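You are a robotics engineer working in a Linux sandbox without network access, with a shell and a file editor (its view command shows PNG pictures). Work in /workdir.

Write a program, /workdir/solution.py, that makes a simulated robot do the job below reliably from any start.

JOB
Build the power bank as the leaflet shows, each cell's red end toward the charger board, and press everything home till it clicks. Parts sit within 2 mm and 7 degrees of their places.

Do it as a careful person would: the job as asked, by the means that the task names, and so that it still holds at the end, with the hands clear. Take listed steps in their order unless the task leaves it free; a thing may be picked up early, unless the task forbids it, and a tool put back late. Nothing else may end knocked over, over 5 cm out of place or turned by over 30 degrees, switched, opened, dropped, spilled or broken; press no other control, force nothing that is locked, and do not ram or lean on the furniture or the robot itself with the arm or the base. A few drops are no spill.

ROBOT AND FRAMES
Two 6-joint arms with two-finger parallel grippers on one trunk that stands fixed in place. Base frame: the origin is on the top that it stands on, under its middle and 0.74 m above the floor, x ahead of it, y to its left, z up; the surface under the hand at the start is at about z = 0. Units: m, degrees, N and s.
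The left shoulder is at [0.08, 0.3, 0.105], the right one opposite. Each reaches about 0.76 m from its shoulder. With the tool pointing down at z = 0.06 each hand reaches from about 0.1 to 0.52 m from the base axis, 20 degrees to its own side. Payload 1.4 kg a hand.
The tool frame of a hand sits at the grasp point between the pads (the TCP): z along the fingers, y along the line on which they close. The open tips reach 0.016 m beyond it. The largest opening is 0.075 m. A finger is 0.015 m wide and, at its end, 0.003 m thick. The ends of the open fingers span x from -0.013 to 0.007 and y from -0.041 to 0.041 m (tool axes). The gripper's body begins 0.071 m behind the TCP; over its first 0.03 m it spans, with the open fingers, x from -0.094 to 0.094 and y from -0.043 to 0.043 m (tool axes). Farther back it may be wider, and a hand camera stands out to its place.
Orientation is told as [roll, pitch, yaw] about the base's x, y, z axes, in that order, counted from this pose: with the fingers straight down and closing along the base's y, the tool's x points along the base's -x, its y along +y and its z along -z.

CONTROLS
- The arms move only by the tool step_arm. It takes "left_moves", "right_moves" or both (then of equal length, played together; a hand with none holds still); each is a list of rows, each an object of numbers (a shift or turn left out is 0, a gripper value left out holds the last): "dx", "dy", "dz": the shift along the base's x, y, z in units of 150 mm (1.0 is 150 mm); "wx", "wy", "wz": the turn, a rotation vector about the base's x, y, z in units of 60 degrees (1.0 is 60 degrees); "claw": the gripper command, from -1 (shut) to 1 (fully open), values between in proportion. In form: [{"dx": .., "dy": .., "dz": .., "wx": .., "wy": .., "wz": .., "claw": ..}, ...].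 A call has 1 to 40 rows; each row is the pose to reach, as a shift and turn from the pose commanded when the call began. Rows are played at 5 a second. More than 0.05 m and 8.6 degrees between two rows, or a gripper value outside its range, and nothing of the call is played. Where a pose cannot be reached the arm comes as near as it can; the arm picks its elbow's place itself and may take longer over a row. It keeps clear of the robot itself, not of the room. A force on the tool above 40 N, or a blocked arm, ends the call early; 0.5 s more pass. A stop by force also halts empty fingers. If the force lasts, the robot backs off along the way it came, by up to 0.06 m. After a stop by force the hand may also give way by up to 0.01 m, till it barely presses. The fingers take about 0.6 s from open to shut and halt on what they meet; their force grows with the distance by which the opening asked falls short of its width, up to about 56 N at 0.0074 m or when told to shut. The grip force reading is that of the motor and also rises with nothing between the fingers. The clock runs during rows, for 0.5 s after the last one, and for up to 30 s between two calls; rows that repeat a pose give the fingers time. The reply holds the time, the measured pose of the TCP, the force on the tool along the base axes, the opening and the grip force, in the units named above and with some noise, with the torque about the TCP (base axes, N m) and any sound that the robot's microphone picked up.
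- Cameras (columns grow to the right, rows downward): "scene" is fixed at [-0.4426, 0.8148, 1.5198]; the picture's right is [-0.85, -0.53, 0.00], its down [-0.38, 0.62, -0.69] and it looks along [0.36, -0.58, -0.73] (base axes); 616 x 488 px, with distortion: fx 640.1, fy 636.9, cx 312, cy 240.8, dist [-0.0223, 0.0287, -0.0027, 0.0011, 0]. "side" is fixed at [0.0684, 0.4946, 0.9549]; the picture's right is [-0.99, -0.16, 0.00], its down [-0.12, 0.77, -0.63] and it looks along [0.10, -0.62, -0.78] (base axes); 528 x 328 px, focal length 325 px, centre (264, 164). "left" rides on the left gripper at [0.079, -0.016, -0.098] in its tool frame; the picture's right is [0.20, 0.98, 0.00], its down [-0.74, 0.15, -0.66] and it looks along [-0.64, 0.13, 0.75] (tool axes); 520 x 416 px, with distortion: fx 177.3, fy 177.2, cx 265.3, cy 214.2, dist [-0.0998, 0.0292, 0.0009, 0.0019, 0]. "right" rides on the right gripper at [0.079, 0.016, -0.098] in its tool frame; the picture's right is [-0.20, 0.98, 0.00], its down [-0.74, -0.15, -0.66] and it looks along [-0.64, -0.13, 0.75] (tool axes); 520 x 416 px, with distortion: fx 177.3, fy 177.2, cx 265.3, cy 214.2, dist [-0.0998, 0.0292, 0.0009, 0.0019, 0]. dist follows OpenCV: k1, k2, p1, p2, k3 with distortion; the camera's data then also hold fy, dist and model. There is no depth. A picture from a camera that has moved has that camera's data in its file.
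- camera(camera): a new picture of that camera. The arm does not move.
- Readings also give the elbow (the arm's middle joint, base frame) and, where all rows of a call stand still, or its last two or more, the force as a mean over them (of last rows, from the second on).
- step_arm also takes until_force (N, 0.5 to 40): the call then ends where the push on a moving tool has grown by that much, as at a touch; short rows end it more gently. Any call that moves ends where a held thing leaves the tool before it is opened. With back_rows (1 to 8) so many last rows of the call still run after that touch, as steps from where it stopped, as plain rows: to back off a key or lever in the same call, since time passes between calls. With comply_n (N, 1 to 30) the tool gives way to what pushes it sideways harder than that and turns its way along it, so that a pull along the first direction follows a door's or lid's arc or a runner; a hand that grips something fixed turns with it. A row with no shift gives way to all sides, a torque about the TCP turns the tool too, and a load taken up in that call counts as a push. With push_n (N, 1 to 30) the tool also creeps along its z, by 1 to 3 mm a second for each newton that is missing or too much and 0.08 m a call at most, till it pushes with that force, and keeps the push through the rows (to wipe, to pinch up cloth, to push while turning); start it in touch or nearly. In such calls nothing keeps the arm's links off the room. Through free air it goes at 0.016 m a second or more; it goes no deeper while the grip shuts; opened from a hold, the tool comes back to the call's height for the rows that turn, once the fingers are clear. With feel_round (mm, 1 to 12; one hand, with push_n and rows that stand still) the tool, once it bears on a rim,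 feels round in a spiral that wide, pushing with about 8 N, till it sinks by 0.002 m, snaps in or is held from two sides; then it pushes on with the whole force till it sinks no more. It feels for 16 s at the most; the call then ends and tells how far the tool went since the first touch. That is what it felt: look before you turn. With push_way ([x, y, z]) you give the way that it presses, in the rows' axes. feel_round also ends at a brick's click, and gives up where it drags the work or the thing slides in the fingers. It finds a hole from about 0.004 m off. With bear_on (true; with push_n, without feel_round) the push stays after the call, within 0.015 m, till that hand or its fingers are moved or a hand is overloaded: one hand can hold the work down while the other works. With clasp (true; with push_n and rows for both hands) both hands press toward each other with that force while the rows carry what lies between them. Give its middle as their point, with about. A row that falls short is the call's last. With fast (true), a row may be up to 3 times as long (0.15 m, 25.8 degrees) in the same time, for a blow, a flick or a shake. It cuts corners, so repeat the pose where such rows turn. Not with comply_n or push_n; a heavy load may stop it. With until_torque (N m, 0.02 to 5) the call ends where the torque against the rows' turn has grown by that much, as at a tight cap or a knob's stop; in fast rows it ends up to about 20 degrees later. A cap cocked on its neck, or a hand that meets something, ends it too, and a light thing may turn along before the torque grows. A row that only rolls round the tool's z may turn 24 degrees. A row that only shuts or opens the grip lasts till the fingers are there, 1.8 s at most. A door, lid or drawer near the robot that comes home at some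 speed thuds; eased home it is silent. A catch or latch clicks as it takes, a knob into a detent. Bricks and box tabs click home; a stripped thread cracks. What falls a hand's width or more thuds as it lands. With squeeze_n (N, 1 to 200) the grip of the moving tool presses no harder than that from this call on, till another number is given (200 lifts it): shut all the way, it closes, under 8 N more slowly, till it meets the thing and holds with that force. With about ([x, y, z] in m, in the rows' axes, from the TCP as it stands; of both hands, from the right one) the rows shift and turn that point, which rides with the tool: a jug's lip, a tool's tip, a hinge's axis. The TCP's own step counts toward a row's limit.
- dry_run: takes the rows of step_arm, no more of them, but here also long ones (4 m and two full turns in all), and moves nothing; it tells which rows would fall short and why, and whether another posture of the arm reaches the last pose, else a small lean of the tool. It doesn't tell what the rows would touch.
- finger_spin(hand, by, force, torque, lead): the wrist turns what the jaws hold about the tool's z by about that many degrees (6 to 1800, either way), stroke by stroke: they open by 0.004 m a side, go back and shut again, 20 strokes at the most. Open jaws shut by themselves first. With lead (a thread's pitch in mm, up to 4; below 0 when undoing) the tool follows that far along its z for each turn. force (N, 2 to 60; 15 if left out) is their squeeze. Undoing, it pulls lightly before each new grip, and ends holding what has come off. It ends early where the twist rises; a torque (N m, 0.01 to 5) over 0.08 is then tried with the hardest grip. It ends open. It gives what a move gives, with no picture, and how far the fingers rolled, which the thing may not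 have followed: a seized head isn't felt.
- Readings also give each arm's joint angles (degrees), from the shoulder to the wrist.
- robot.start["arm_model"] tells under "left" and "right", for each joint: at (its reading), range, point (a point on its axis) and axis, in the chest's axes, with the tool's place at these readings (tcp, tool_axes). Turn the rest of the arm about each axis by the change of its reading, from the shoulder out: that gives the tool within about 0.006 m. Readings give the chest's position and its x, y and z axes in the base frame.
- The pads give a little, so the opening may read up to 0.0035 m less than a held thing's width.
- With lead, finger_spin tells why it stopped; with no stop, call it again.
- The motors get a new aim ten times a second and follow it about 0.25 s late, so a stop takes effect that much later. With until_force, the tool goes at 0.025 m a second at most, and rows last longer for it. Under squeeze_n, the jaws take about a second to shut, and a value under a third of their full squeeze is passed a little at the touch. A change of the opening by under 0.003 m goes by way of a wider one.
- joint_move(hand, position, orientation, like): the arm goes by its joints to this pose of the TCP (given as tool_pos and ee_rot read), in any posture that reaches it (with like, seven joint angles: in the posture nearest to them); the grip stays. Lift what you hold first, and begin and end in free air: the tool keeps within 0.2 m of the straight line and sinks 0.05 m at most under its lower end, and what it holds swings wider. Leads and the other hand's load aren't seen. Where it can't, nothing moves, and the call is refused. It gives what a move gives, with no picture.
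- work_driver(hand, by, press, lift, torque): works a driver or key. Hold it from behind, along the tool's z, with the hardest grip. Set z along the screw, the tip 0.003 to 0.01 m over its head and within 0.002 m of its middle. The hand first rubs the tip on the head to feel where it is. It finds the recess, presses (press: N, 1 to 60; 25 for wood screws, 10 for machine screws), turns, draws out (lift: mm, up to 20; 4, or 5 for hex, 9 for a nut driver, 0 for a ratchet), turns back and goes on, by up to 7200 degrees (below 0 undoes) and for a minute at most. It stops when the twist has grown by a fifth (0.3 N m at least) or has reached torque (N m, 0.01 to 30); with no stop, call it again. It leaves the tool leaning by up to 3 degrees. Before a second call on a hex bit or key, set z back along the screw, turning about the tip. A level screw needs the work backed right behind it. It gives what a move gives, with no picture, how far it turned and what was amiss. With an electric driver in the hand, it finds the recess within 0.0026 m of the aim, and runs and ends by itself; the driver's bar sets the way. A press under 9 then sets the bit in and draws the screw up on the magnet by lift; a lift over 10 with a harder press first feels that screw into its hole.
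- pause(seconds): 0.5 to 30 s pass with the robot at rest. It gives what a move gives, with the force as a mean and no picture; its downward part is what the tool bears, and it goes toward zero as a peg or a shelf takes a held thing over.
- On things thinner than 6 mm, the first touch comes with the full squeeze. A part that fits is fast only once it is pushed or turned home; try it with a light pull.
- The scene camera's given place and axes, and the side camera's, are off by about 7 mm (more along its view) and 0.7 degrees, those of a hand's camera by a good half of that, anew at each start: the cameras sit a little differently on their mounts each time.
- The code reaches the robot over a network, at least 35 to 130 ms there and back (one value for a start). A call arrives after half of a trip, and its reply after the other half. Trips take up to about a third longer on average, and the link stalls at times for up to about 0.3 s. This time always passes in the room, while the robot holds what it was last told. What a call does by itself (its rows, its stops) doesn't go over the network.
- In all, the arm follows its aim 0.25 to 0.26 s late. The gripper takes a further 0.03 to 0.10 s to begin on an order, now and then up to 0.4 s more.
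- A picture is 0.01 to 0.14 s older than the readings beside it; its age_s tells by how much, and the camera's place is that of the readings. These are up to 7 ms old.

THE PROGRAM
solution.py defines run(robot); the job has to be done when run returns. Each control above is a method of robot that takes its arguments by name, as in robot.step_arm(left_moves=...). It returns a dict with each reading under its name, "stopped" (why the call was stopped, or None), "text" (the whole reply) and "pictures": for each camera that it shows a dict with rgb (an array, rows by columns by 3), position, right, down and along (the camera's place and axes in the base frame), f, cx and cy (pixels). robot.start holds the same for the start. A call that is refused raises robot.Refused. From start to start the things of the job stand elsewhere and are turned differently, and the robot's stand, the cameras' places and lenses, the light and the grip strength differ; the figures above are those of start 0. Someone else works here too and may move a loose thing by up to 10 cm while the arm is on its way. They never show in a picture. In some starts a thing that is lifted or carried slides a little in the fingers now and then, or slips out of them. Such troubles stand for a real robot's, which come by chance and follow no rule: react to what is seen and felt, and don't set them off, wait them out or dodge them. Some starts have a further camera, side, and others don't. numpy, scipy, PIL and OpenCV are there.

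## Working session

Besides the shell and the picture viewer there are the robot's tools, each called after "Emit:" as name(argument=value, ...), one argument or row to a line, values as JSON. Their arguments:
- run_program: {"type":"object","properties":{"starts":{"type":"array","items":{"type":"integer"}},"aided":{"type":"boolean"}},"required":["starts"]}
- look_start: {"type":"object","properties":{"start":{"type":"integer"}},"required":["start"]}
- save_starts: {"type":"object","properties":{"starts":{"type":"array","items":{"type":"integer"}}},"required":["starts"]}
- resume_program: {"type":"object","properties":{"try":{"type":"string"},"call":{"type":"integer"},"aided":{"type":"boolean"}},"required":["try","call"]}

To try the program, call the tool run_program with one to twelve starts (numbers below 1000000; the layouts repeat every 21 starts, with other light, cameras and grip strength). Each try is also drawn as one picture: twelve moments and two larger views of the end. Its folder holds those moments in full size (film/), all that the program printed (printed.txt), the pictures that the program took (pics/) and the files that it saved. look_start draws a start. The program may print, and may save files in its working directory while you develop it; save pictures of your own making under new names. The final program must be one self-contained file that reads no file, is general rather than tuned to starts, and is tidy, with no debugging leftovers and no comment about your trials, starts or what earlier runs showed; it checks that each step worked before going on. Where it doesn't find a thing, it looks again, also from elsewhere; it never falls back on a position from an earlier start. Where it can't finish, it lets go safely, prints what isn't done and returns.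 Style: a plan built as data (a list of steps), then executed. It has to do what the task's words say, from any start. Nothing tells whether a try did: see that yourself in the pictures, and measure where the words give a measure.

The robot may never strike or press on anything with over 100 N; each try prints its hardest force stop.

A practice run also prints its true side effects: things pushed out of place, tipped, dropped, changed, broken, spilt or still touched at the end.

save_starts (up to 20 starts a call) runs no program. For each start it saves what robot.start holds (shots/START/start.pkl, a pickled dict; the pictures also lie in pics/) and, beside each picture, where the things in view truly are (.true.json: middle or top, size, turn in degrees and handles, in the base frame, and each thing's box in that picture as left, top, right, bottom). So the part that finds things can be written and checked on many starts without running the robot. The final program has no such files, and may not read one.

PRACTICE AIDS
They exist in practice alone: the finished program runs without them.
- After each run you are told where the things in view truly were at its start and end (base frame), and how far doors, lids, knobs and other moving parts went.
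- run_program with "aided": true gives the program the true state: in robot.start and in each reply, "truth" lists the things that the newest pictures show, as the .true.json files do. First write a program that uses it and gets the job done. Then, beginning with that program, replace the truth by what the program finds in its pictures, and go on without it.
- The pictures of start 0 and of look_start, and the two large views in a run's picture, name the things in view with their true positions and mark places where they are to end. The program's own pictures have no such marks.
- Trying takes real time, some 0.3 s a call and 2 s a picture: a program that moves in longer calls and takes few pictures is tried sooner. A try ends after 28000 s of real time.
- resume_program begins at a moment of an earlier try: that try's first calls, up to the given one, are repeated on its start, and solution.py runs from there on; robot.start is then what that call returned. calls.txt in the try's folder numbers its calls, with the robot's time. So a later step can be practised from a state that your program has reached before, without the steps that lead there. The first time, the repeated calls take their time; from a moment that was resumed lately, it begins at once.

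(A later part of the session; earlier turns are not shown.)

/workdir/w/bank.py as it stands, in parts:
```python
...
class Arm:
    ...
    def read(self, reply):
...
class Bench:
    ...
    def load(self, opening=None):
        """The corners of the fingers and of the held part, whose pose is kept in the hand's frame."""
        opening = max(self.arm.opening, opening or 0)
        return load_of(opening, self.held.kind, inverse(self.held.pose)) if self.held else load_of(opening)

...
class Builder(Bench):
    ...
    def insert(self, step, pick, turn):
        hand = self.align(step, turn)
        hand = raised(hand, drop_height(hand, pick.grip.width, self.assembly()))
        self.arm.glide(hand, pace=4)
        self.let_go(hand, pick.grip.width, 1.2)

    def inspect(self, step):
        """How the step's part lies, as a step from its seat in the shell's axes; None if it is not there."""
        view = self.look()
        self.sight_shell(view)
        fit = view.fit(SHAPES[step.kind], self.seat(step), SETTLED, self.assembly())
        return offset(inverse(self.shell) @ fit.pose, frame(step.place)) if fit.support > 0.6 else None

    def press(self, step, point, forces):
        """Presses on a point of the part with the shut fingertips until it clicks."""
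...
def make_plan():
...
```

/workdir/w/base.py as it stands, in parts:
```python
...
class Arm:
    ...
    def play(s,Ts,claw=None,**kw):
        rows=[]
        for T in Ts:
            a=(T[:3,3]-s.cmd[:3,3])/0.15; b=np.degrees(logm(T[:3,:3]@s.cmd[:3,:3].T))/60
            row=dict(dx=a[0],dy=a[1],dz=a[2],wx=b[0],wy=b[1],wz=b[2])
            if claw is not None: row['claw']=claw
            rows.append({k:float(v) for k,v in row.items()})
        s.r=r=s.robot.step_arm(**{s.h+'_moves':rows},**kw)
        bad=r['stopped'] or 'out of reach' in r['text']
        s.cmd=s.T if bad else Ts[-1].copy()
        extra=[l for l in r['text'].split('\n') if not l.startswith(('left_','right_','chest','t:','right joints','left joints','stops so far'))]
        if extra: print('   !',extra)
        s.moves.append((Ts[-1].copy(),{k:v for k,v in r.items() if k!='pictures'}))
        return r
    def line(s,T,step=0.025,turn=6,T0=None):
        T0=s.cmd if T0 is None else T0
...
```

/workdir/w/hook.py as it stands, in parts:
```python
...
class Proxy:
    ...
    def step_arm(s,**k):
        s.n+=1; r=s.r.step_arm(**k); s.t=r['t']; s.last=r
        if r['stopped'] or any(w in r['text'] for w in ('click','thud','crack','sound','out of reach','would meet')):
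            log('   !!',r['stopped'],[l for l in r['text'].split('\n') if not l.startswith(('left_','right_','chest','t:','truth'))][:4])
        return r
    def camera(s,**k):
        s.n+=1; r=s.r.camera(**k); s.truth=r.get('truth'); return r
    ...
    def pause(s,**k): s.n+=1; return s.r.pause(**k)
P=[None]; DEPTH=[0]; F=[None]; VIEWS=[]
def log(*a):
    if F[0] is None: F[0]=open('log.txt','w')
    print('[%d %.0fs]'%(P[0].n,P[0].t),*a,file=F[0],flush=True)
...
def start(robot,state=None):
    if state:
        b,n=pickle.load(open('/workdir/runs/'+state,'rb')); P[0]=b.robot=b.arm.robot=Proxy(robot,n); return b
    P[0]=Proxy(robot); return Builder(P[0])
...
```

Emit:
resume_program(
  try="013_start14",
  call=44,
  aided=true,
)

```text
start 14: the program ran to its end; ended at 209 s after 85 calls; force stops 0; side effects: none; picture: runs/015_start14/film.png
truly, at the start (base frame, m): white bank shell middle [0.282, -0.311, 0.012], turned -86.0 degrees; red contact strip middle [0.368, -0.119, 0.014], turned 4.0 degrees; yellow contact strip middle [0.414, -0.115, 0.014], turned 4.0 degrees; black contact strip middle [0.46, -0.112, 0.014], turned 4.0 degrees; charger board middle [0.281, -0.1, 0.018], turned -86.0 degrees; level display middle [0.15, -0.347, 0.008], turned 166.0 degrees; blue button cap middle [0.276, -0.464, 0.013], turned -12.0 degrees; round green cell middle [0.491, -0.592, 0.009], turned -89.0 degrees; round green cell middle [0.117, -0.528, 0.009], turned 92.0 degrees; round green cell middle [0.297, -0.603, 0.009], turned -175.0 degrees; round green cell middle [0.189, -0.42, 0.009], turned 39.0 degrees; round green cell middle [0.149, -0.431, 0.009], turned -118.0 degrees; round green cell middle [0.457, -0.471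, 0.014], turned 103.0 degrees; orange cell strap middle [0.199, -0.667, 0.013], turned -76.0 degrees; orange cell strap middle [0.296, -0.642, 0.013], turned -76.0 degrees; blue bank lid middle [0.388, -0.321, 0.019], turned -97.0 degrees
truly, at the end (base frame, m): white bank shell middle [0.279, -0.31, 0.012], turned -84.0 degrees; red contact strip middle [0.368, -0.119, 0.014], turned 4.0 degrees; yellow contact strip middle [0.414, -0.115, 0.014], turned 4.0 degrees; black contact strip middle [0.46, -0.112, 0.014], turned 4.0 degrees; charger board middle [0.271, -0.237, 0.013], turned -84.0 degrees; level display middle [0.274, -0.236, 0.017], turned -84.0 degrees; blue button cap middle [0.249, -0.246, 0.014], turned 95.0 degrees; round green cell middle [0.491, -0.592, 0.009], turned -89.0 degrees; round green cell middle [0.117, -0.528, 0.009], turned 92.0 degrees; round green cell middle [0.297, -0.603, 0.009], turned -175.0 degrees; round green cell middle [0.189, -0.42, 0.009], turned 39.0 degrees; round green cell middle [0.149, -0.431, 0.009], turned -118.0 degrees; round green cell middle [0.456, -0.471, 0.014], turned 103.0 degrees; orange cell strap middle [0.199, -0.667, 0.013], turned -76.0 degrees; orange cell strap middle [0.296, -0.642, 0.013], turned -76.0 degrees; blue bank lid middle [0.388, -0.321, 0.019], turned -97.0 degrees
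calls 129 sim 208 real 129 cpu 5
```

```bash
cd /workdir && cat runs/015*/log.txt | cut -c1-230 | head -100
```

```text
[44 0s]  find board  -> board@P(280.1,-99.0,16.8 h-85.2 t2.5) 
[44 0s]  choose board@P(280.1,-99.0,16.8 h-85.2 t2.5) charger board  -> (Pick(P(-3.0,0.0,4.5 h-0.0 t0.0) y180 w55 o67 c0.9) P(0.0,0.0,0.0 h0.0 t0.0)) 
[46 58s]  confirm board@P(280.1,-99.0,16.8 h-85.2 t2.5)  -> True 
[46 58s] approach charger board  -> (board@P(282.4,-100.7,17.8 h-85.0 t0.2) Pick(P(-3.0,0.0,4.5 h-0.0 t0.0) y180 w55 o67 c0.9) P(0.0,0.0,0.0 h0.0 t0.0)) 
[47 60s]  glide P(282.1,-97.7,32.0 h-85.0 t0.2)  -> True err [-1.25  0.22 -1.14 -0.21  0.11 -0.21] F [0.5 0.6 0. ]
[49 65s]  settle P(282.1,-97.7,32.0 h-85.0 t0.2) 1.20  -> 0.94 err [-0.67  0.66 -0.92 -0.01  0.13 -0.01] F [ 0.2  0.1 -0.6] trim [-0.05 -0.05 -0.09  0.01  0.01 -0.1 ]
[50 67s]  glide P(282.1,-97.7,22.3 h-85.0 t0.2) pace=6 -> True err [-0.02  0.24  0.77  0.32 -0.22 -0.1 ] F [-0.2  0.1  0.8]
[51 69s]  grip 0 15  -> None 54.4
[52 70s]  glide P(282.1,-97.7,32.3 h-85.0 t0.2)  -> True err [ 0.61  0.2  -0.4  -0.44  0.38 -0.12] F [-0.6 -0.7 -0.1]
[52 70s] pick_up board@P(282.4,-100.7,17.8 h-85.0 t0.2) Pick(P(-3.0,0.0,4.5 h-0.0 t0.0) y180 w55 o67 c0.9)  -> None 
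[54 72s]   sight_held v54 arr  -> True Fit(P(276.6,-235.7,39.7 h-86.2 t4.1) s0.65 v0.86) held P(1.8,0.2,3.9 h0.4 t4.0)
[54 72s]   sight_shell v54  -> True Fit(P(283.9,-310.1,0.5 h-85.9 t0.4) s0.99 v0.42)
[55 74s]   glide P(278.7,-235.2,33.0 h-85.5 t4.1)  -> True err [-0.51 -1.06  0.15 -0.07  0.04  0.4 ] F [ 0.9  0.9 -0.1]
[57 80s]   settle P(278.7,-235.2,33.0 h-85.5 t4.1) 0.50  -> 0.22 err [ 0.22 -0.03  0.87  0.05 -0.14  0.19] F [-0.9 -0.5 -0.4] trim [-0.13  0.04 -0.1  -0.04 -0.01 -0.11]
[58 80s]   sight_held v58 arr  -> True Fit(P(278.2,-237.3,29.8 h-85.8 t0.7) s0.68 v0.86) held P(1.7,0.2,4.2 h0.4 t3.9)
[58 80s]   sight_shell v58  -> True Fit(P(284.1,-310.2,0.4 h-85.8 t0.5) s0.81 v0.42)
[61 89s]   settle P(278.9,-235.4,33.7 h-85.4 t4.3) 0.50  -> 0.23 err [ 0.23 -0.    0.42  0.04  0.15  0.08] F [-0.2 -0.3  0.5] trim [-0.05 -0.08 -0.11 -0.02  0.05  0.07]
[62 89s]   sight_held v62 arr  -> True Fit(P(278.4,-237.1,29.7 h-85.8 t0.8) s0.69 v0.86) held P(1.5,0.2,4.5 h0.4 t3.7)
[62 89s]   sight_shell v62  -> True Fit(P(284.1,-310.2,0.3 h-85.9 t0.6) s0.93 v0.42)
[62 89s]  align charger board P(0.0,0.0,0.0 h0.0 t0.0)  -> P(279.0,-235.7,13.8 h-85.5 t4.1) 
[63 90s]  glide P(279.0,-235.7,24.8 h-85.5 t4.1) pace=4 -> True err [ 0.24  0.06 -0.36 -0.09 -0.09  0.06] F [ 0.1 -0.8  0.2]
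[64 92s]   grip 57.00  -> None 56.1
[65 93s]   glide P(279.0,-236.5,36.5 h-85.5 t4.1)  -> True err [ 0.18 -0.55 -0.26 -0.29 -0.02 -0.33] F [-0.6  0.6 -1.3]
[65 93s]  let_go P(279.0,-235.7,24.8 h-85.5 t4.1) 54.60 1.20  -> None 
[65 93s] insert charger board Pick(P(-3.0,0.0,4.5 h-0.0 t0.0) y180 w55 o67 c0.9) P(0.0,0.0,0.0 h0.0 t0.0)  -> None 
[66 93s]  sight_shell v66  -> True Fit(P(283.2,-310.6,0.2 h-85.6 t0.2) s0.94 v0.63)
[66 93s] inspect charger board  -> [ 0.12  0.24  1.72  2.84  1.64 -1.99] Fit(P(277.8,-237.4,10.6 h-87.5 t3.3) s0.67 v0.81)v66
[68 101s]  settle P(280.5,-237.1,18.5 h-175.6 t0.2) 1  -> 0.24 err [ 0.24  0.03  0.41  0.13 -0.13 -0.16] F [-0.2 -0.1  0.3] trim [-0.01 -0.02 -0.12  0.    0.09  0.05]
[69 103s]  glide P(280.5,-237.0,10.4 h-175.6 t0.2) pace=4 push=4 -> True err [ 0.33  0.2   0.66  0.15 -0.32 -0.16] F [-0.4  0.3  6.6]
[70 104s]  glide P(280.5,-237.0,10.4 h-175.6 t0.2) pace=4 push=8 -> True err [ 0.54 -0.3   0.66  0.15 -0.32 -0.26] F [-0.1  0.   6.3]
[71 106s]  glide P(280.5,-237.0,10.4 h-175.6 t0.2) pace=4 push=13 -> True err [ 0.54 -0.12  0.45  0.06 -0.33 -0.16] F [ 1.2  0.  11.3]
[72 109s]  glide P(280.5,-237.0,10.4 h-175.6 t0.2) pace=4 push=19 -> True err [ 0.62  0.08  0.05  0.04 -0.23 -0.06] F [-0.9 -1.2 17.3]
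[73 111s]  glide P(280.5,-237.0,10.4 h-175.6 t0.2) pace=4 push=26 -> True err [ 0.73 -0.34 -0.25 -0.05 -0.24 -0.16] F [ 0.3  1.  23. ]
[74 113s]  glide P(280.5,-237.1,36.0 h-175.6 t0.2)  -> True err [ 0.54 -0.21  0.12  0.1   0.16 -0.06] F [ 0.  -0.1 -0.6]
[74 113s] press charger board (0 3 1.60) (4 8 13 19 26)  -> False 
[75 113s]  sight_shell v75  -> True Fit(P(281.4,-310.9,0.4 h-84.1 t0.1) s0.99 v0.93)
[75 113s] inspect charger board  -> [-0.06  0.1  -0.26  0.97  3.72 -0.02] Fit(P(273.8,-237.6,8.6 h-84.1 t3.9) s0.87 v0.71)v75
[75 113s] === SAVED 1 call 75
[75 113s]  find cap  -> cap@P(283.9,-464.6,-0.6 h164.8 t0.7) 
[75 113s]  choose cap@P(283.9,-464.6,-0.6 h164.8 t0.7) button cap  -> (Pick(P(-0.0,0.0,8.0 h-30.0 t0.0) y0 w8 o20 c0.3) P(0.0,0.0,0.0 h90.0 t0.0)) 
[77 116s]  confirm cap@P(283.9,-464.6,-0.6 h164.8 t0.7)  -> True 
[77 116s] approach button cap  -> (cap@P(279.3,-467.3,-0.8 h161.0 t1.4) Pick(P(-0.0,0.0,8.0 h-30.0 t0.0) y0 w8 o20 c0.3) P(0.0,0.0,0.0 h90.0 t0.0)) 
[78 118s]  glide P(279.1,-466.9,20.5 h131.0 t1.4)  -> True err [ 0.06 -0.64  0.66 -0.41 -0.13 -0.17] F [0.  0.7 1.2]
[79 121s]  settle P(279.1,-466.9,20.5 h131.0 t1.4) 1.20  -> 0.09 err [ 0.05 -0.08  0.64 -0.13 -0.   -0.07] F [-0.2  0.   0.5] trim [-0.03  0.02 -0.11 -0.02  0.05  0.  ]
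[80 123s]  glide P(279.2,-467.2,7.2 h131.0 t1.4) pace=6 -> True err [-0.63 -0.96  0.37 -0.06  0.07 -0.17] F [-0.7  1.2  0.4]
[81 125s]  grip 0 15  -> None 6.6
[82 126s]  glide P(279.2,-467.2,17.2 h131.0 t1.4)  -> True err [ 0.05 -0.03 -0.58  0.16  0.4  -0.07] F [-0.4 -0.2 -1.2]
[82 126s] pick_up cap@P(279.3,-467.3,-0.8 h161.0 t1.4) Pick(P(-0.0,0.0,8.0 h-30.0 t0.0) y0 w8 o20 c0.3)  -> None 
[84 130s]   sight_held v84 arr  -> True Fit(P(266.3,-244.9,42.7 h5.5 t0.5) s1.00 v0.22) held P(-1.1,-0.4,6.5 h180.0 t0.5)
[84 130s]   sight_shell v84  -> True Fit(P(282.2,-309.8,-0.0 h-83.7 t0.2) s1.00 v0.90)
[85 131s]   glide P(262.4,-242.7,28.4 h-173.8 t0.7)  -> True err [ 0.09  0.75  0.05  0.03  0.16 -0.08] F [0.  0.2 1. ]
[86 134s]   settle P(262.4,-242.7,28.4 h-173.8 t0.7) 0.50  -> 0.37 err [ 0.24 -0.28 -0.73 -0.05 -0.04 -0.08] F [ 0.3 -0.1 -0.1] trim [-0.01  0.   -0.16  0.06  0.03 -0.01]
[87 134s]   sight_held v87 arr  -> True Fit(P(264.1,-243.0,21.4 h6.2 t0.3) s1.00 v0.22) held P(-1.2,-0.5,6.2 h180.0 t1.0)
[87 134s]   sight_shell v87  -> True Fit(P(282.0,-310.5,-0.2 h-84.0 t0.1) s0.99 v0.88)
[88 137s]   settle P(262.3,-243.3,28.0 h-174.0 t1.1) 0.50  -> 0.18 err [-0.17 -0.06 -0.39  0.03  0.12 -0.12] F [-2.1  0.  -0.3] trim [ 0.02 -0.04 -0.16  0.06  0.05 -0.03]
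[89 137s]   sight_held v89 arr  -> True Fit(P(263.4,-243.7,21.5 h5.9 t0.1) s1.00 v0.22) held P(-1.1,-0.5,6.3 h180.0 t1.1)
[89 137s]   sight_shell v89  -> True Fit(P(281.7,-311.0,0.1 h-84.0 t0.2) s0.99 v0.87)
[89 137s]  align button cap P(0.0,0.0,0.0 h90.0 t0.0)  -> P(262.1,-243.9,16.5 h-174.0 t1.3) 
[90 139s]  glide P(262.1,-243.9,16.5 h-174.0 t1.3) pace=4 -> True err [-0.4  -0.18  1.17  0.02 -0.12 -0.02] F [0.6 1.2 1.3]
[91 140s]   grip 10.40  -> None 10.7
[92 142s]   glide P(261.7,-244.1,36.2 h-174.0 t1.3)  -> True err [-0.12  0.33  0.94  0.21 -0.1  -0.02] F [-0.4  0.4 -1. ]
[92 142s]  let_go P(262.1,-243.9,16.5 h-174.0 t1.3) 8 1.20  -> None 
[92 142s] insert button cap Pick(P(-0.0,0.0,8.0 h-30.0 t0.0) y0 w8 o20 c0.3) P(0.0,0.0,0.0 h90.0 t0.0)  -> None 
[93 142s]  sight_shell v93  -> True Fit(P(281.3,-310.1,0.2 h-84.0 t0.1) s0.99 v0.89)
[93 142s] inspect button cap  -> None Fit(P(263.4,-245.2,10.4 h-83.3 t8.5) s0.50 v0.61)v93
[94 143s]  glide P(262.9,-243.2,33.3 h-174.0 t0.1) 0  -> True err [-0.17 -0.31  1.22 -0.03 -0.09  0.09] F [-1.3  0.  -0.6]
[95 146s]  settle P(262.9,-243.2,33.3 h-174.0 t0.1) 1  -> 0.11 err [-0.07  0.09  0.42 -0.03 -0.09  0.09] F [-0.8  0.6  0. ] trim [-0.01  0.01 -0.16  0.05  0.03 -0.02]
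[96 148s]  glide P(262.9,-243.2,25.3 h-174.0 t0.1) pace=4 push=4 -> True err [ 0.48  0.36 -4.55 -0.14 -0.    0.19] F [-0.3  0.3  1.7]
[97 150s]  glide P(262.9,-243.2,25.3 h-174.0 t0.1) pace=4 push=8 -> True err [ 2.26  0.19 -5.29  0.01 -0.38  0.19] F [-0.5 -0.4  0.9]
[98 152s]  glide P(262.9,-243.2,25.3 h-174.0 t0.1) pace=4 push=13 -> True err [ 2.59  0.19 -6.58  0.02 -0.47  0.19] F [0.1 0.4 4.9]
[99 154s]  glide P(262.9,-243.2,25.3 h-174.0 t0.1) pace=4 push=19 -> True err [ 2.35  0.47 -7.   -0.1  -0.29  0.19] F [-0.6 -0.6 10.7]
[100 157s]  glide P(262.9,-243.2,25.3 h-174.0 t0.1) pace=4 push=26 -> True err [ 1.92 -0.16 -7.23 -0.22 -0.11  0.09] F [-1.  -0.4 16.6]
[101 158s]  glide P(262.9,-243.2,36.0 h-174.0 t0.1)  -> True err [-1.04 -0.82 -1.22 -0.08  0.29  0.19] F [ 0.4  0.4 -1.2]
[101 158s] press button cap (0 0 15) (4 8 13 19 26)  -> False 
[102 158s]  sight_shell v102  -> True Fit(P(280.6,-310.1,0.2 h-83.6 t0.2) s0.99 v0.89)
[102 158s] inspect button cap  -> None Fit(P(261.8,-243.7,10.1 h-83.6 t1.4) s0.21 v0.53)v102
[102 158s] === SAVED 2 call 102
[102 158s]  find display  -> display@P(151.4,-346.3,3.5 h165.6 t1.1) 
[102 158s]  choose display@P(151.4,-346.3,3.5 h165.6 t1.1) display  -> (Pick(P(1.0,-0.6,9.2 h-90.0 t23.2) y90 w14 o26 c8.0) P(0.0,0.0,0.0 h0.0 t0.0)) 
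[104 165s]  confirm display@P(151.4,-346.3,3.5 h165.6 t1.1)  -> True 
[104 165s] approach display  -> (display@P(150.9,-346.6,0.9 h165.7 t2.3) Pick(P(1.0,-0.6,9.2 h-90.0 t23.2) y90 w14 o26 c8.0) P(0.0,0.0,0.0 h0.0 t0.0)) 
[105 167s]  glide P(157.1,-351.0,29.6 h75.4 t23.9)  -> True err [-0.6   0.7   0.09  0.21  0.01 -0.04] F [0.5 0.1 0.4]
[106 170s]  settle P(157.1,-351.0,29.6 h75.4 t23.9) 1.20  -> 0.44 err [-0.41 -0.16 -0.59  0.01  0.06  0.16] F [ 0.7 -0.3  0.2] trim [-0.   -0.03 -0.2   0.1  -0.01  0.04]
[107 171s]  glide P(150.4,-345.6,10.2 h75.4 t23.9) pace=6 -> True err [-1.82 -0.49  0.61  0.22  0.11 -0.02] F [-0.3  0.7  1.4]
[108 173s]  grip 0 15  -> None 15.2
[109 174s]  glide P(150.4,-345.6,20.2 h75.4 t23.9)  -> True err [ 0.09 -0.92  0.32 -0.23 -0.09  0.11] F [-0.6 -1.  -1.4]
[109 174s] pick_up display@P(150.9,-346.6,0.9 h165.7 t2.3) Pick(P(1.0,-0.6,9.2 h-90.0 t23.2) y90 w14 o26 c8.0)  -> None 
[111 180s]   sight_held v111 arr  -> True Fit(P(269.6,-238.9,42.9 h-84.1 t9.8) s0.64 v0.70) held P(0.2,0.0,6.8 h-89.9 t2.3)
[111 180s]   sight_shell v111  -> True Fit(P(279.7,-309.1,-0.2 h-83.3 t0.1) s1.00 v0.90)
[112 181s]   glide P(274.5,-235.7,35.8 h-173.2 t2.3)  -> True err [ 1.16  0.22  0.12 -0.06  0.1  -0.26] F [1.  0.  1.4]
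[113 184s]   settle P(274.5,-235.7,35.8 h-173.2 t2.3) 0.50  -> 0.38 err [-0.03 -0.38  0.41 -0.05  0.   -0.06] F [0.  0.4 0.6] trim [ 0.02 -0.01 -0.18  0.06 -0.03  0.03]
[114 184s]   sight_held v114 arr  -> True Fit(P(273.2,-236.3,29.8 h-83.2 t2.3) s0.61 v0.70) held P(0.9,0.1,6.7 h-90.0 t0.9)
[114 184s]   sight_shell v114  -> True Fit(P(280.3,-309.9,0.1 h-83.5 t0.1) s1.00 v0.91)
[115 187s]   settle P(275.9,-236.5,35.9 h-173.5 t1.0) 0.50  -> 0.36 err [-0.25  0.27 -0.47 -0.04 -0.02 -0.2 ] F [-0.8 -0.9  0.9] trim [-0.01 -0.   -0.23  0.11 -0.04 -0.08]
[116 187s]   sight_held v116 arr  -> True Fit(P(274.6,-235.9,28.9 h-83.5 t1.3) s0.67 v0.79) held P(1.2,0.1,6.7 h-90.3 t2.1)
[116 187s]   sight_shell v116  -> True Fit(P(280.5,-309.4,0.3 h-83.5 t0.3) s1.00 v0.91)
[116 187s]  align display P(0.0,0.0,0.0 h0.0 t0.0)  -> P(276.2,-236.2,17.3 h-173.7 t2.3) 
[117 189s]  glide P(276.2,-236.2,17.3 h-173.7 t2.3) pace=4 -> True err [-0.44  0.25  4.1   0.03  0.34 -0.01] F [0.6 1.2 6.6]
[118 191s]   grip 16.40  -> None 16.6
[119 192s]   glide P(275.9,-237.0,36.5 h-173.7 t2.3)  -> True err [-0.16  0.36  0.63 -0.01 -0.07  0.09] F [-0.2  0.  -1.4]
```

```bash
cd /workdir && cat runs/015*/log.txt | cut -c1-230 | tail -n +101; python w/show.py 15 62,66,75,89,93,102,116,120,129 190,90,340,225 raw && echo ok
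```

```text
[119 192s]  let_go P(276.2,-236.2,17.3 h-173.7 t2.3) 14 1.20  -> None 
[119 192s] insert display Pick(P(1.0,-0.6,9.2 h-90.0 t23.2) y90 w14 o26 c8.0) P(0.0,0.0,0.0 h0.0 t0.0)  -> None 
[120 192s]  sight_shell v120  -> True Fit(P(280.6,-309.1,0.5 h-83.7 t0.2) s0.99 v0.91)
[120 192s] inspect display  -> [ 0.95  0.77  1.48  2.93  1.55 -1.12] Fit(P(276.5,-236.5,12.2 h-84.8 t3.5) s0.79 v0.77)v120
[121 194s]  glide P(275.6,-235.7,33.9 h-173.7 t0.2) 0  -> True err [-0.05  0.82  1.38 -0.04 -0.11  0.01] F [-2.7 -1.  -1.1]
[122 197s]  settle P(275.6,-235.7,33.9 h-173.7 t0.2) 1  -> 0.69 err [-0.69 -0.07  0.66  0.02  0.1   0.01] F [-0.3 -0.6 -0.1] trim [-0.01  0.04 -0.21  0.02 -0.02 -0.07]
[123 198s]  glide P(275.6,-235.7,25.9 h-173.7 t0.2) pace=4 push=4 -> True err [ 0.03 -0.19  0.83  0.08 -0.29  0.01] F [-1.1 -1.8  6.3]
[124 200s]  glide P(275.6,-235.7,25.9 h-173.7 t0.2) pace=4 push=8 -> True err [ 0.21 -0.19  0.72  0.06 -0.19  0.01] F [-1.4  0.7  6.4]
[125 202s]  glide P(275.6,-235.7,25.9 h-173.7 t0.2) pace=4 push=13 -> True err [ 0.3  -0.6   0.51  0.05 -0.09 -0.09] F [-0.5  0.4 12. ]
[126 204s]  glide P(275.6,-235.7,25.9 h-173.7 t0.2) pace=4 push=19 -> True err [ 0.3  -0.01  0.21 -0.05 -0.11  0.01] F [ 1.1  0.9 17. ]
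[127 207s]  glide P(275.6,-235.7,25.9 h-173.7 t0.2) pace=4 push=26 -> True err [ 0.3   0.17 -0.19 -0.14 -0.12  0.11] F [-0.2 -0.1 22.3]
[128 208s]  glide P(275.6,-235.7,36.0 h-173.7 t0.2)  -> True err [-2.08 -0.38 -0.6  -0.04  0.58  0.01] F [ 0.2  0.3 -0.8]
[128 208s] press display (0 0 15.20) (4 8 13 19 26)  -> False 
[129 208s]  sight_shell v129  -> True Fit(P(280.4,-308.5,0.0 h-83.5 t0.2) s1.00 v0.92)
[129 208s] inspect display  -> [ 1.42 -2.86  3.42 -2.91 -5.8  -1.45] Fit(P(272.3,-236.8,13.6 h-84.8 t6.3) s0.90 v0.52)v129
[129 208s] === SAVED 3 call 129
ok
```

View /workdir/w/a.png

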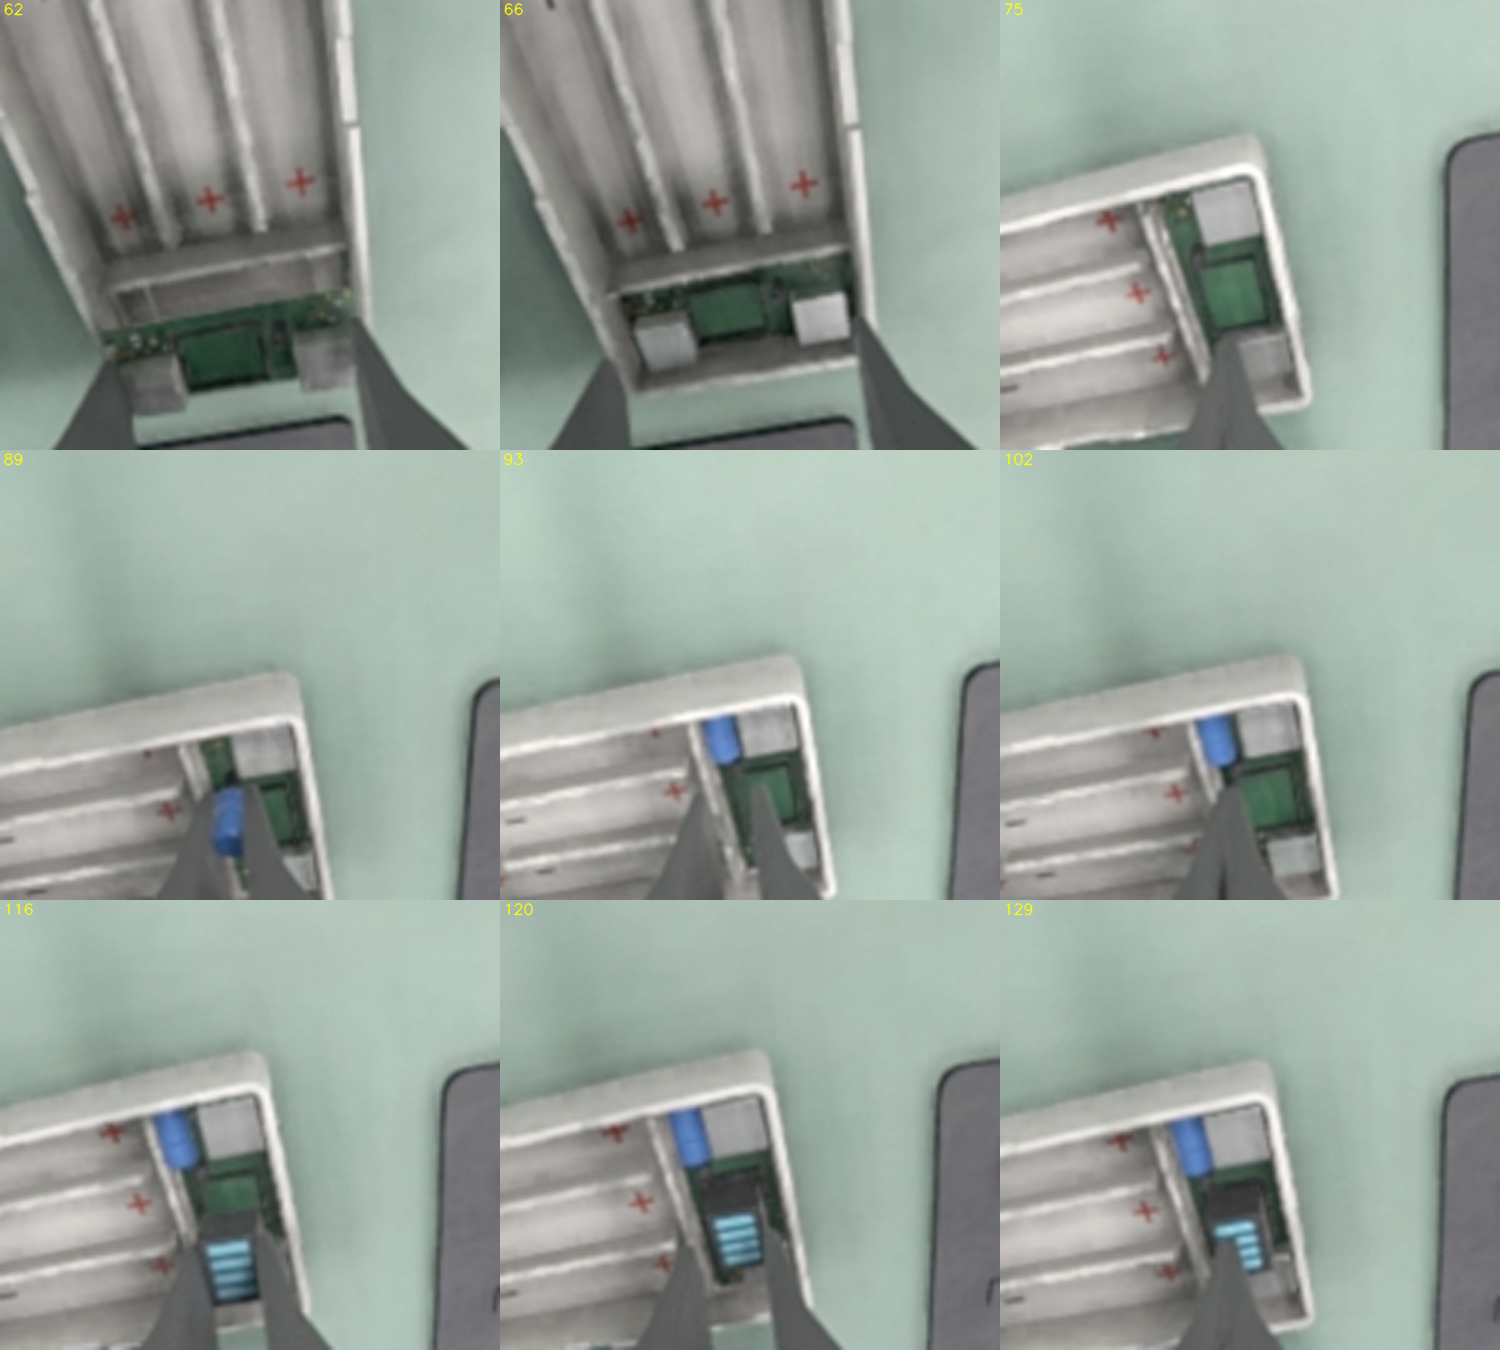

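```bash
cd /workdir && ls runs/015_start14 runs/015_start14/pics | head -60; sed -n '60,76p' runs/015_start14/calls.txt | cut -c1-200; grep -rl -i "click" runs/*/ --include=*.txt | head
```

```text
runs/015_start14:
calls.txt
film
film.png
log.txt
pics
printed.txt
solution.py
state_1.pkl
state_2.pkl
state_3.pkl
v102.pkl
v104.pkl
v111.pkl
v114.pkl
v116.pkl
v120.pkl
v129.pkl
v46.pkl
v54.pkl
v58.pkl
v62.pkl
v66.pkl
v75.pkl
v77.pkl
v84.pkl
v87.pkl
v89.pkl
v93.pkl

runs/015_start14/pics:
055_right.json
055_right.png
057_right.json
057_right.png
067_right.json
067_right.png
072_right.json
072_right.png
078_right.json
078_right.png
082_right.json
082_right.png
094_right.json
094_right.png
096_right.json
096_right.png
105_right.json
105_right.png
109_right.json
109_right.png
111_right.json
111_right.png
116_right.json
116_right.png
127_right.json
127_right.png
129_right.json
129_right.png
138_right.json
60 85.8 s step_arm
61 88.8 s step_arm
62 88.8 s camera
63 90.3 s step_arm
64 91.7 s step_arm
65 92.9 s step_arm
66 93.0 s camera
67 97.9 s step_arm
68 100.9 s step_arm
69 102.7 s step_arm
70 104.3 s step_arm
71 106.2 s step_arm
72 108.6 s step_arm
73 111.4 s step_arm
74 113.0 s step_arm
75 113.1 s camera
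76 116.5 s step_arm
```

```bash
cd /workdir && python - <<'E'
s=open('w/hook.py').read()
s=s.replace("""        if r['stopped'] or any(w in r['text'] for w in ('click','thud','crack','sound','out of reach','would meet')):
            log('   !!',r['stopped'],[l for l in r['text'].split('\\n') if not l.startswith(('left_','right_','chest','t:','truth'))][:4])
""","""        extra=[l for l in r['text'].split('\\n') if not l.startswith(('left_','right_','chest','t:','truth'))]
        if r['stopped'] or RAW[0] or any(w in r['text'] for w in ('click','thud','crack','sound','out of reach','would meet')):
            log('   !!',r['stopped'],extra[:4],[k for k in r if not k.startswith(('left_','right_','chest')) and k not in ('t','text','stopped','pictures','truth')])
""").replace("P=[None];","RAW=[False]; P=[None];")
open('w/hook.py','w').write(s)
E
cat > solution.py <<'E'
import sys; sys.path.insert(0,'/workdir/w')
from hook import *
@guarded
def run(robot):
    b=start(robot,'015_start14/state_1.pkl'); RAW[0]=True
    step=make_plan()[0]
    b.press(step,(0,3,1.6),(20,30,38)); b.inspect(step)
    log(b.robot.last['text'])
    b.press(step,(-4.5,21,7.1),(5,20,35)); b.inspect(step)
    b.press(step,(-4.5,-21,7.1),(5,20,35)); b.inspect(step)
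E
```

```text
(no output)
```

Emit:
resume_program(
  try="015_start14",
  call=75,
  aided=true,
)

```text
start 14: the program ran to its end; ended at 160 s after 22 calls; force stops 0; side effects: none; picture: runs/016_start14/film.png
truly, at the start (base frame, m): white bank shell middle [0.282, -0.311, 0.012], turned -86.0 degrees; red contact strip middle [0.368, -0.119, 0.014], turned 4.0 degrees; yellow contact strip middle [0.414, -0.115, 0.014], turned 4.0 degrees; black contact strip middle [0.46, -0.112, 0.014], turned 4.0 degrees; charger board middle [0.281, -0.1, 0.018], turned -86.0 degrees; level display middle [0.15, -0.347, 0.008], turned 166.0 degrees; blue button cap middle [0.276, -0.464, 0.013], turned -12.0 degrees; round green cell middle [0.491, -0.592, 0.009], turned -89.0 degrees; round green cell middle [0.117, -0.528, 0.009], turned 92.0 degrees; round green cell middle [0.297, -0.603, 0.009], turned -175.0 degrees; round green cell middle [0.189, -0.42, 0.009], turned 39.0 degrees; round green cell middle [0.149, -0.431, 0.009], turned -118.0 degrees; round green cell middle [0.457, -0.471, 0.014], turned 103.0 degrees; orange cell strap middle [0.199, -0.667, 0.013], turned -76.0 degrees; orange cell strap middle [0.296, -0.642, 0.013], turned -76.0 degrees; blue bank lid middle [0.388, -0.321, 0.019], turned -97.0 degrees
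truly, at the end (base frame, m): white bank shell middle [0.274, -0.312, 0.012], turned -81.0 degrees; red contact strip middle [0.368, -0.119, 0.014], turned 4.0 degrees; yellow contact strip middle [0.414, -0.115, 0.014], turned 4.0 degrees; black contact strip middle [0.46, -0.112, 0.014], turned 4.0 degrees; charger board middle [0.263, -0.239, 0.013], turned -81.0 degrees; level display middle [0.15, -0.347, 0.008], turned 166.0 degrees; blue button cap middle [0.276, -0.464, 0.013], turned -12.0 degrees; round green cell middle [0.491, -0.592, 0.009], turned -89.0 degrees; round green cell middle [0.117, -0.528, 0.009], turned 92.0 degrees; round green cell middle [0.297, -0.603, 0.009], turned -175.0 degrees; round green cell middle [0.189, -0.42, 0.009], turned 39.0 degrees; round green cell middle [0.149, -0.431, 0.009], turned -118.0 degrees; round green cell middle [0.457, -0.471, 0.014], turned 103.0 degrees; orange cell strap middle [0.199, -0.667, 0.013], turned -76.0 degrees; orange cell strap middle [0.296, -0.642, 0.013], turned -76.0 degrees; blue bank lid middle [0.388, -0.321, 0.019], turned -97.0 degrees
calls 97 sim 160 real 33 cpu 1
```

```bash
cd /workdir && cat runs/016*/log.txt | grep -v '^left_' | cut -c1-230 | head -100
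```

```text
[76 114s]    !! None ["right joints allow a turn about the tool's z of: [120.0, -130.0]"] ["right joints allow a turn about the tool's z of"]
[76 114s]  glide P(276.7,-237.4,18.5 h-174.1 t0.1) 0  -> True err [ 0.14 -0.79  0.41 -0.2   0.03 -0.26] F [-0.2 -0.8  0.9]
[77 117s]    !! None ["right joints allow a turn about the tool's z of: [120.0, -130.0]"] ["right joints allow a turn about the tool's z of"]
[77 117s]  settle P(276.7,-237.4,18.5 h-174.1 t0.1) 1  -> 0.20 err [-0.19  0.06 -0.2  -0.02  0.16 -0.06] F [-1.7 -0.6 -1.6] trim [-0.01 -0.07 -0.09 -0.03  0.1   0.02]
[78 120s]    !! None ["right joints allow a turn about the tool's z of: [120.0, -130.0]"] ["right joints allow a turn about the tool's z of"]
[78 120s]  glide P(276.7,-237.4,10.5 h-174.1 t0.1) pace=4 push=20 -> True err [-0.08 -0.36 -0.24 -0.07 -0.24 -0.06] F [ 0.9  0.4 21.4]
[79 123s]    !! None ["right joints allow a turn about the tool's z of: [120.0, -130.0]"] ["right joints allow a turn about the tool's z of"]
[79 123s]  glide P(276.7,-237.4,10.5 h-174.1 t0.1) pace=4 push=30 -> True err [-0.   -0.65 -0.64  0.01 -0.13 -0.06] F [-0.5  0.5 26.6]
[80 127s]    !! None ["right joints allow a turn about the tool's z of: [120.0, -130.0]"] ["right joints allow a turn about the tool's z of"]
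[80 127s]  glide P(276.7,-237.4,10.5 h-174.1 t0.1) pace=4 push=38 -> True err [-2.35 -1.29 -3.94 -0.2   0.73 -0.06] F [ 0.8  1.  32.2]
[81 129s]    !! None ["right joints allow a turn about the tool's z of: [120.0, -130.0]"] ["right joints allow a turn about the tool's z of"]
[81 129s]  glide P(276.7,-237.4,36.0 h-174.1 t0.1)  -> True err [-0.03  0.29  0.29  0.1  -0.03  0.04] F [-0.3 -0.4 -0.9]
[81 129s] press charger board (0 3 1.60) (20 30 38)  -> False 
[82 129s]  sight_shell v82  -> True Fit(P(278.8,-311.0,0.3 h-83.0 t0.1) s1.00 v0.93)
[82 129s] inspect charger board  -> None Fit(P(269.9,-238.0,8.7 h-83.0 t0.1) s0.00 v0.00)v82
[82 129s] t: 128.8
right_tool_pos: [0.2742, -0.2393, 0.0502]
right_ee_rot: [-0.1, 1.1, 7.8]
right_force: [-0.3, -0.4, -0.9]
right_torque: [0.02, -0.02, -0.01]
right_width: 0.0002
right_finger_force: 40.1
right_joint angles: [14.4, 2.5, 0.0, 119.6, 59.0, 89.9, 6.6]
right_elbow: [0.0913, -0.2907, 0.368]
right joints allow a turn about the tool's z of: [120.0, -130.0]
chest position: [0.0001, -0.0, 0.1049]
chest axes: [[1.0, 0.0, 0.0], [0.0, 1.0, 0.0], [0.0, 0.0, 1.0]]
[83 130s]    !! None ["right joints allow a turn about the tool's z of: [120.0, -130.0]"] ["right joints allow a turn about the tool's z of"]
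[83 130s]  glide P(290.1,-231.0,23.9 h-173.0 t0.1) 0  -> True err [ 0.47  0.5   0.86  0.25 -0.31 -0.09] F [-1.3 -1.5 -0.7]
[84 133s]    !! None ["right joints allow a turn about the tool's z of: [120.0, -130.0]"] ["right joints allow a turn about the tool's z of"]
[85 136s]    !! None ["right joints allow a turn about the tool's z of: [120.0, -130.0]"] ["right joints allow a turn about the tool's z of"]
[85 136s]  settle P(290.1,-231.0,23.9 h-173.0 t0.1) 1  -> 0.66 err [ 0.03 -0.65 -0.08  0.01 -0.06  0.01] F [ 0.   0.8 -0.1] trim [ 0.02 -0.07 -0.07  0.03  0.13  0.06]
[86 138s]    !! None ["right joints allow a turn about the tool's z of: [110.0, -130.0]"] ["right joints allow a turn about the tool's z of"]
[86 138s]  glide P(290.1,-231.0,15.8 h-173.0 t0.1) pace=4 push=5 -> True err [ 0.37  0.05  1.66  0.02 -0.15  0.11] F [1.2 0.9 9.1]
[87 141s]    !! None ["right joints allow a turn about the tool's z of: [110.0, -130.0]"] ["right joints allow a turn about the tool's z of"]
[87 141s]  glide P(290.1,-231.0,15.8 h-173.0 t0.1) pace=4 push=20 -> True err [ 0.68 -0.5   0.85 -0.17 -0.18  0.01] F [ 1.7  0.5 19.7]
[88 144s]    !! None ["right joints allow a turn about the tool's z of: [110.0, -130.0]"] ["right joints allow a turn about the tool's z of"]
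[88 144s]  glide P(290.1,-231.0,15.8 h-173.0 t0.1) pace=4 push=35 -> True err [-1.62 -1.24 -2.63 -0.37  0.48  0.02] F [ 0.6  0.1 29.3]
[89 146s]    !! None ["right joints allow a turn about the tool's z of: [110.0, -130.0]"] ["right joints allow a turn about the tool's z of"]
[89 146s]  glide P(290.1,-231.0,36.0 h-173.0 t0.1)  -> True err [-0.53 -0.25  1.14  0.01 -0.06  0.01] F [ 0.4 -0.1 -1.1]
[89 146s] press charger board (-4.50 21 7.10) (5 20 35)  -> False 
[90 146s]  sight_shell v90  -> True Fit(P(278.8,-310.5,0.2 h-83.0 t0.1) s0.99 v0.96)
[90 146s] inspect charger board  -> None Fit(P(269.8,-237.5,8.7 h-83.0 t0.1) s0.00 v0.00)v90
[91 148s]    !! None ["right joints allow a turn about the tool's z of: [110.0, -140.0]"] ["right joints allow a turn about the tool's z of"]
[91 148s]  glide P(248.4,-235.6,23.7 h-173.0 t0.1) 0  -> True err [-0.59  0.61 -0.63  0.03 -0.06 -0.12] F [ 1.4 -0.1  0.3]
[92 151s]    !! None ["right joints allow a turn about the tool's z of: [110.0, -130.0]"] ["right joints allow a turn about the tool's z of"]
[92 151s]  settle P(248.4,-235.6,23.7 h-173.0 t0.1) 1  -> 0.93 err [-0.93  0.09  0.14 -0.1   0.12 -0.02] F [-1.  -1.2 -1.2] trim [-0.03 -0.04 -0.09 -0.04  0.1   0.01]
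[93 152s]    !! None ["right joints allow a turn about the tool's z of: [110.0, -130.0]"] ["right joints allow a turn about the tool's z of"]
[93 152s]  glide P(248.4,-235.6,15.7 h-173.0 t0.1) pace=4 push=5 -> True err [ 1.07  0.21  1.33  0.06 -0.25 -0.12] F [ 0.9 -0.1  7.3]
[94 155s]    !! None ["right joints allow a turn about the tool's z of: [120.0, -130.0]"] ["right joints allow a turn about the tool's z of"]
[94 155s]  glide P(248.4,-235.6,15.7 h-173.0 t0.1) pace=4 push=20 -> True err [ 1.38  0.19  0.73 -0.04 -0.26 -0.12] F [ 0.4  1.6 18. ]
[95 158s]    !! None ["right joints allow a turn about the tool's z of: [110.0, -130.0]"] ["right joints allow a turn about the tool's z of"]
[95 158s]  glide P(248.4,-235.6,15.7 h-173.0 t0.1) pace=4 push=35 -> True err [-1.45 -0.55 -2.47 -0.26  0.49 -0.12] F [ 1.   0.2 30. ]
[96 160s]    !! None ["right joints allow a turn about the tool's z of: [120.0, -130.0]"] ["right joints allow a turn about the tool's z of"]
[96 160s]  glide P(248.3,-235.6,36.0 h-173.0 t0.1)  -> True err [ 0.12  0.23  0.91  0.09 -0.45  0.08] F [-0.7 -0.9 -1.6]
[96 160s] press charger board (-4.50 -21 7.10) (5 20 35)  -> False 
[97 160s]  sight_shell v97  -> True Fit(P(276.1,-311.2,0.1 h-80.9 t0.1) s1.00 v0.88)
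[97 160s] inspect charger board  -> None Fit(P(264.4,-238.5,8.6 h-80.9 t0.1) s0.00 v0.00)v97
```

View /workdir/runs/016_start14/film.png

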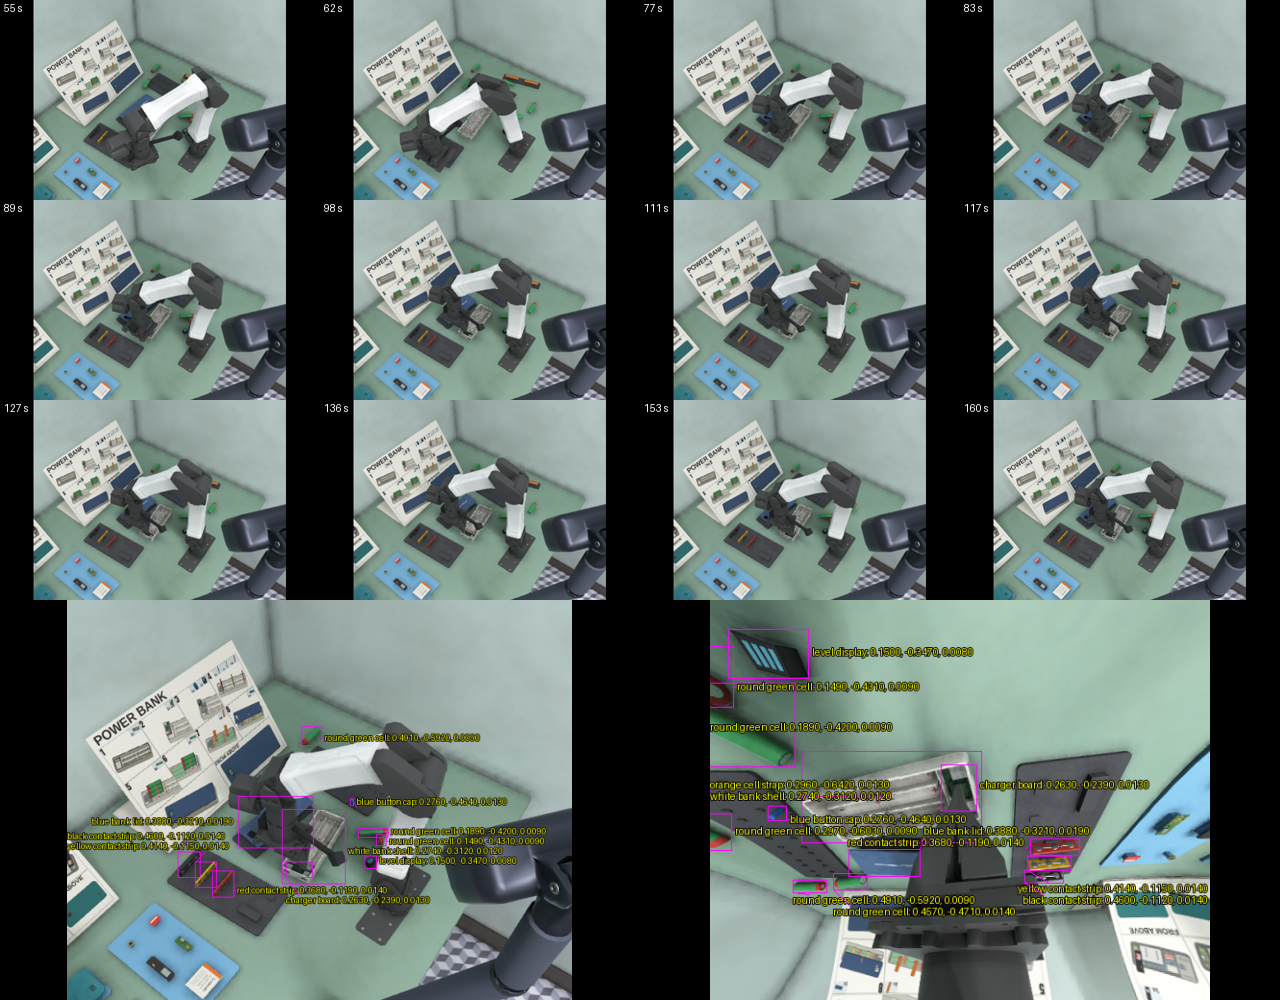

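```bash
cd /workdir && ls runs/016_start14/film runs/004_start4 runs/005_start4 | head -70; python - <<'E'
import json
d=json.load(open('/workdir/shots/0/pics/000_scene.true.json'))
print({k:(v if k!='things' else len(v)) for k,v in d.items()})
print(d['things'][0])
print([t['name'] for t in d['things']])
E
```

```text
runs/004_start4:
calls.txt
film
film.png
log.pkl
pics
printed.txt
solution.py

runs/005_start4:
calls.txt
film
film.png
log.pkl
pics
printed.txt
solution.py

runs/016_start14/film:
00_55s.png
01_62s.png
02_77s.png
03_83s.png
04_89s.png
05_98s.png
06_111s.png
07_117s.png
08_127s.png
09_136s.png
10_153s.png
11_160s.png
{'time_s': 0.0, 'things': 16}
{'name': 'white bank shell', 'centre': [0.074, -0.51, 0.012], 'size': [0.178, 0.068, 0.024], 'yaw': -72.0, 'tilt': 0, 'foot_top_z': [0.0, 0.024], 'box': [385, 231, 412, 276]}
['white bank shell', 'red contact strip', 'yellow contact strip', 'black contact strip', 'charger board', 'level display', 'blue button cap', 'round green cell', 'round green cell', 'round green cell', 'round green cell', 'round green cell', 'round green cell', 'orange cell strap', 'orange cell strap', 'blue bank lid']
```

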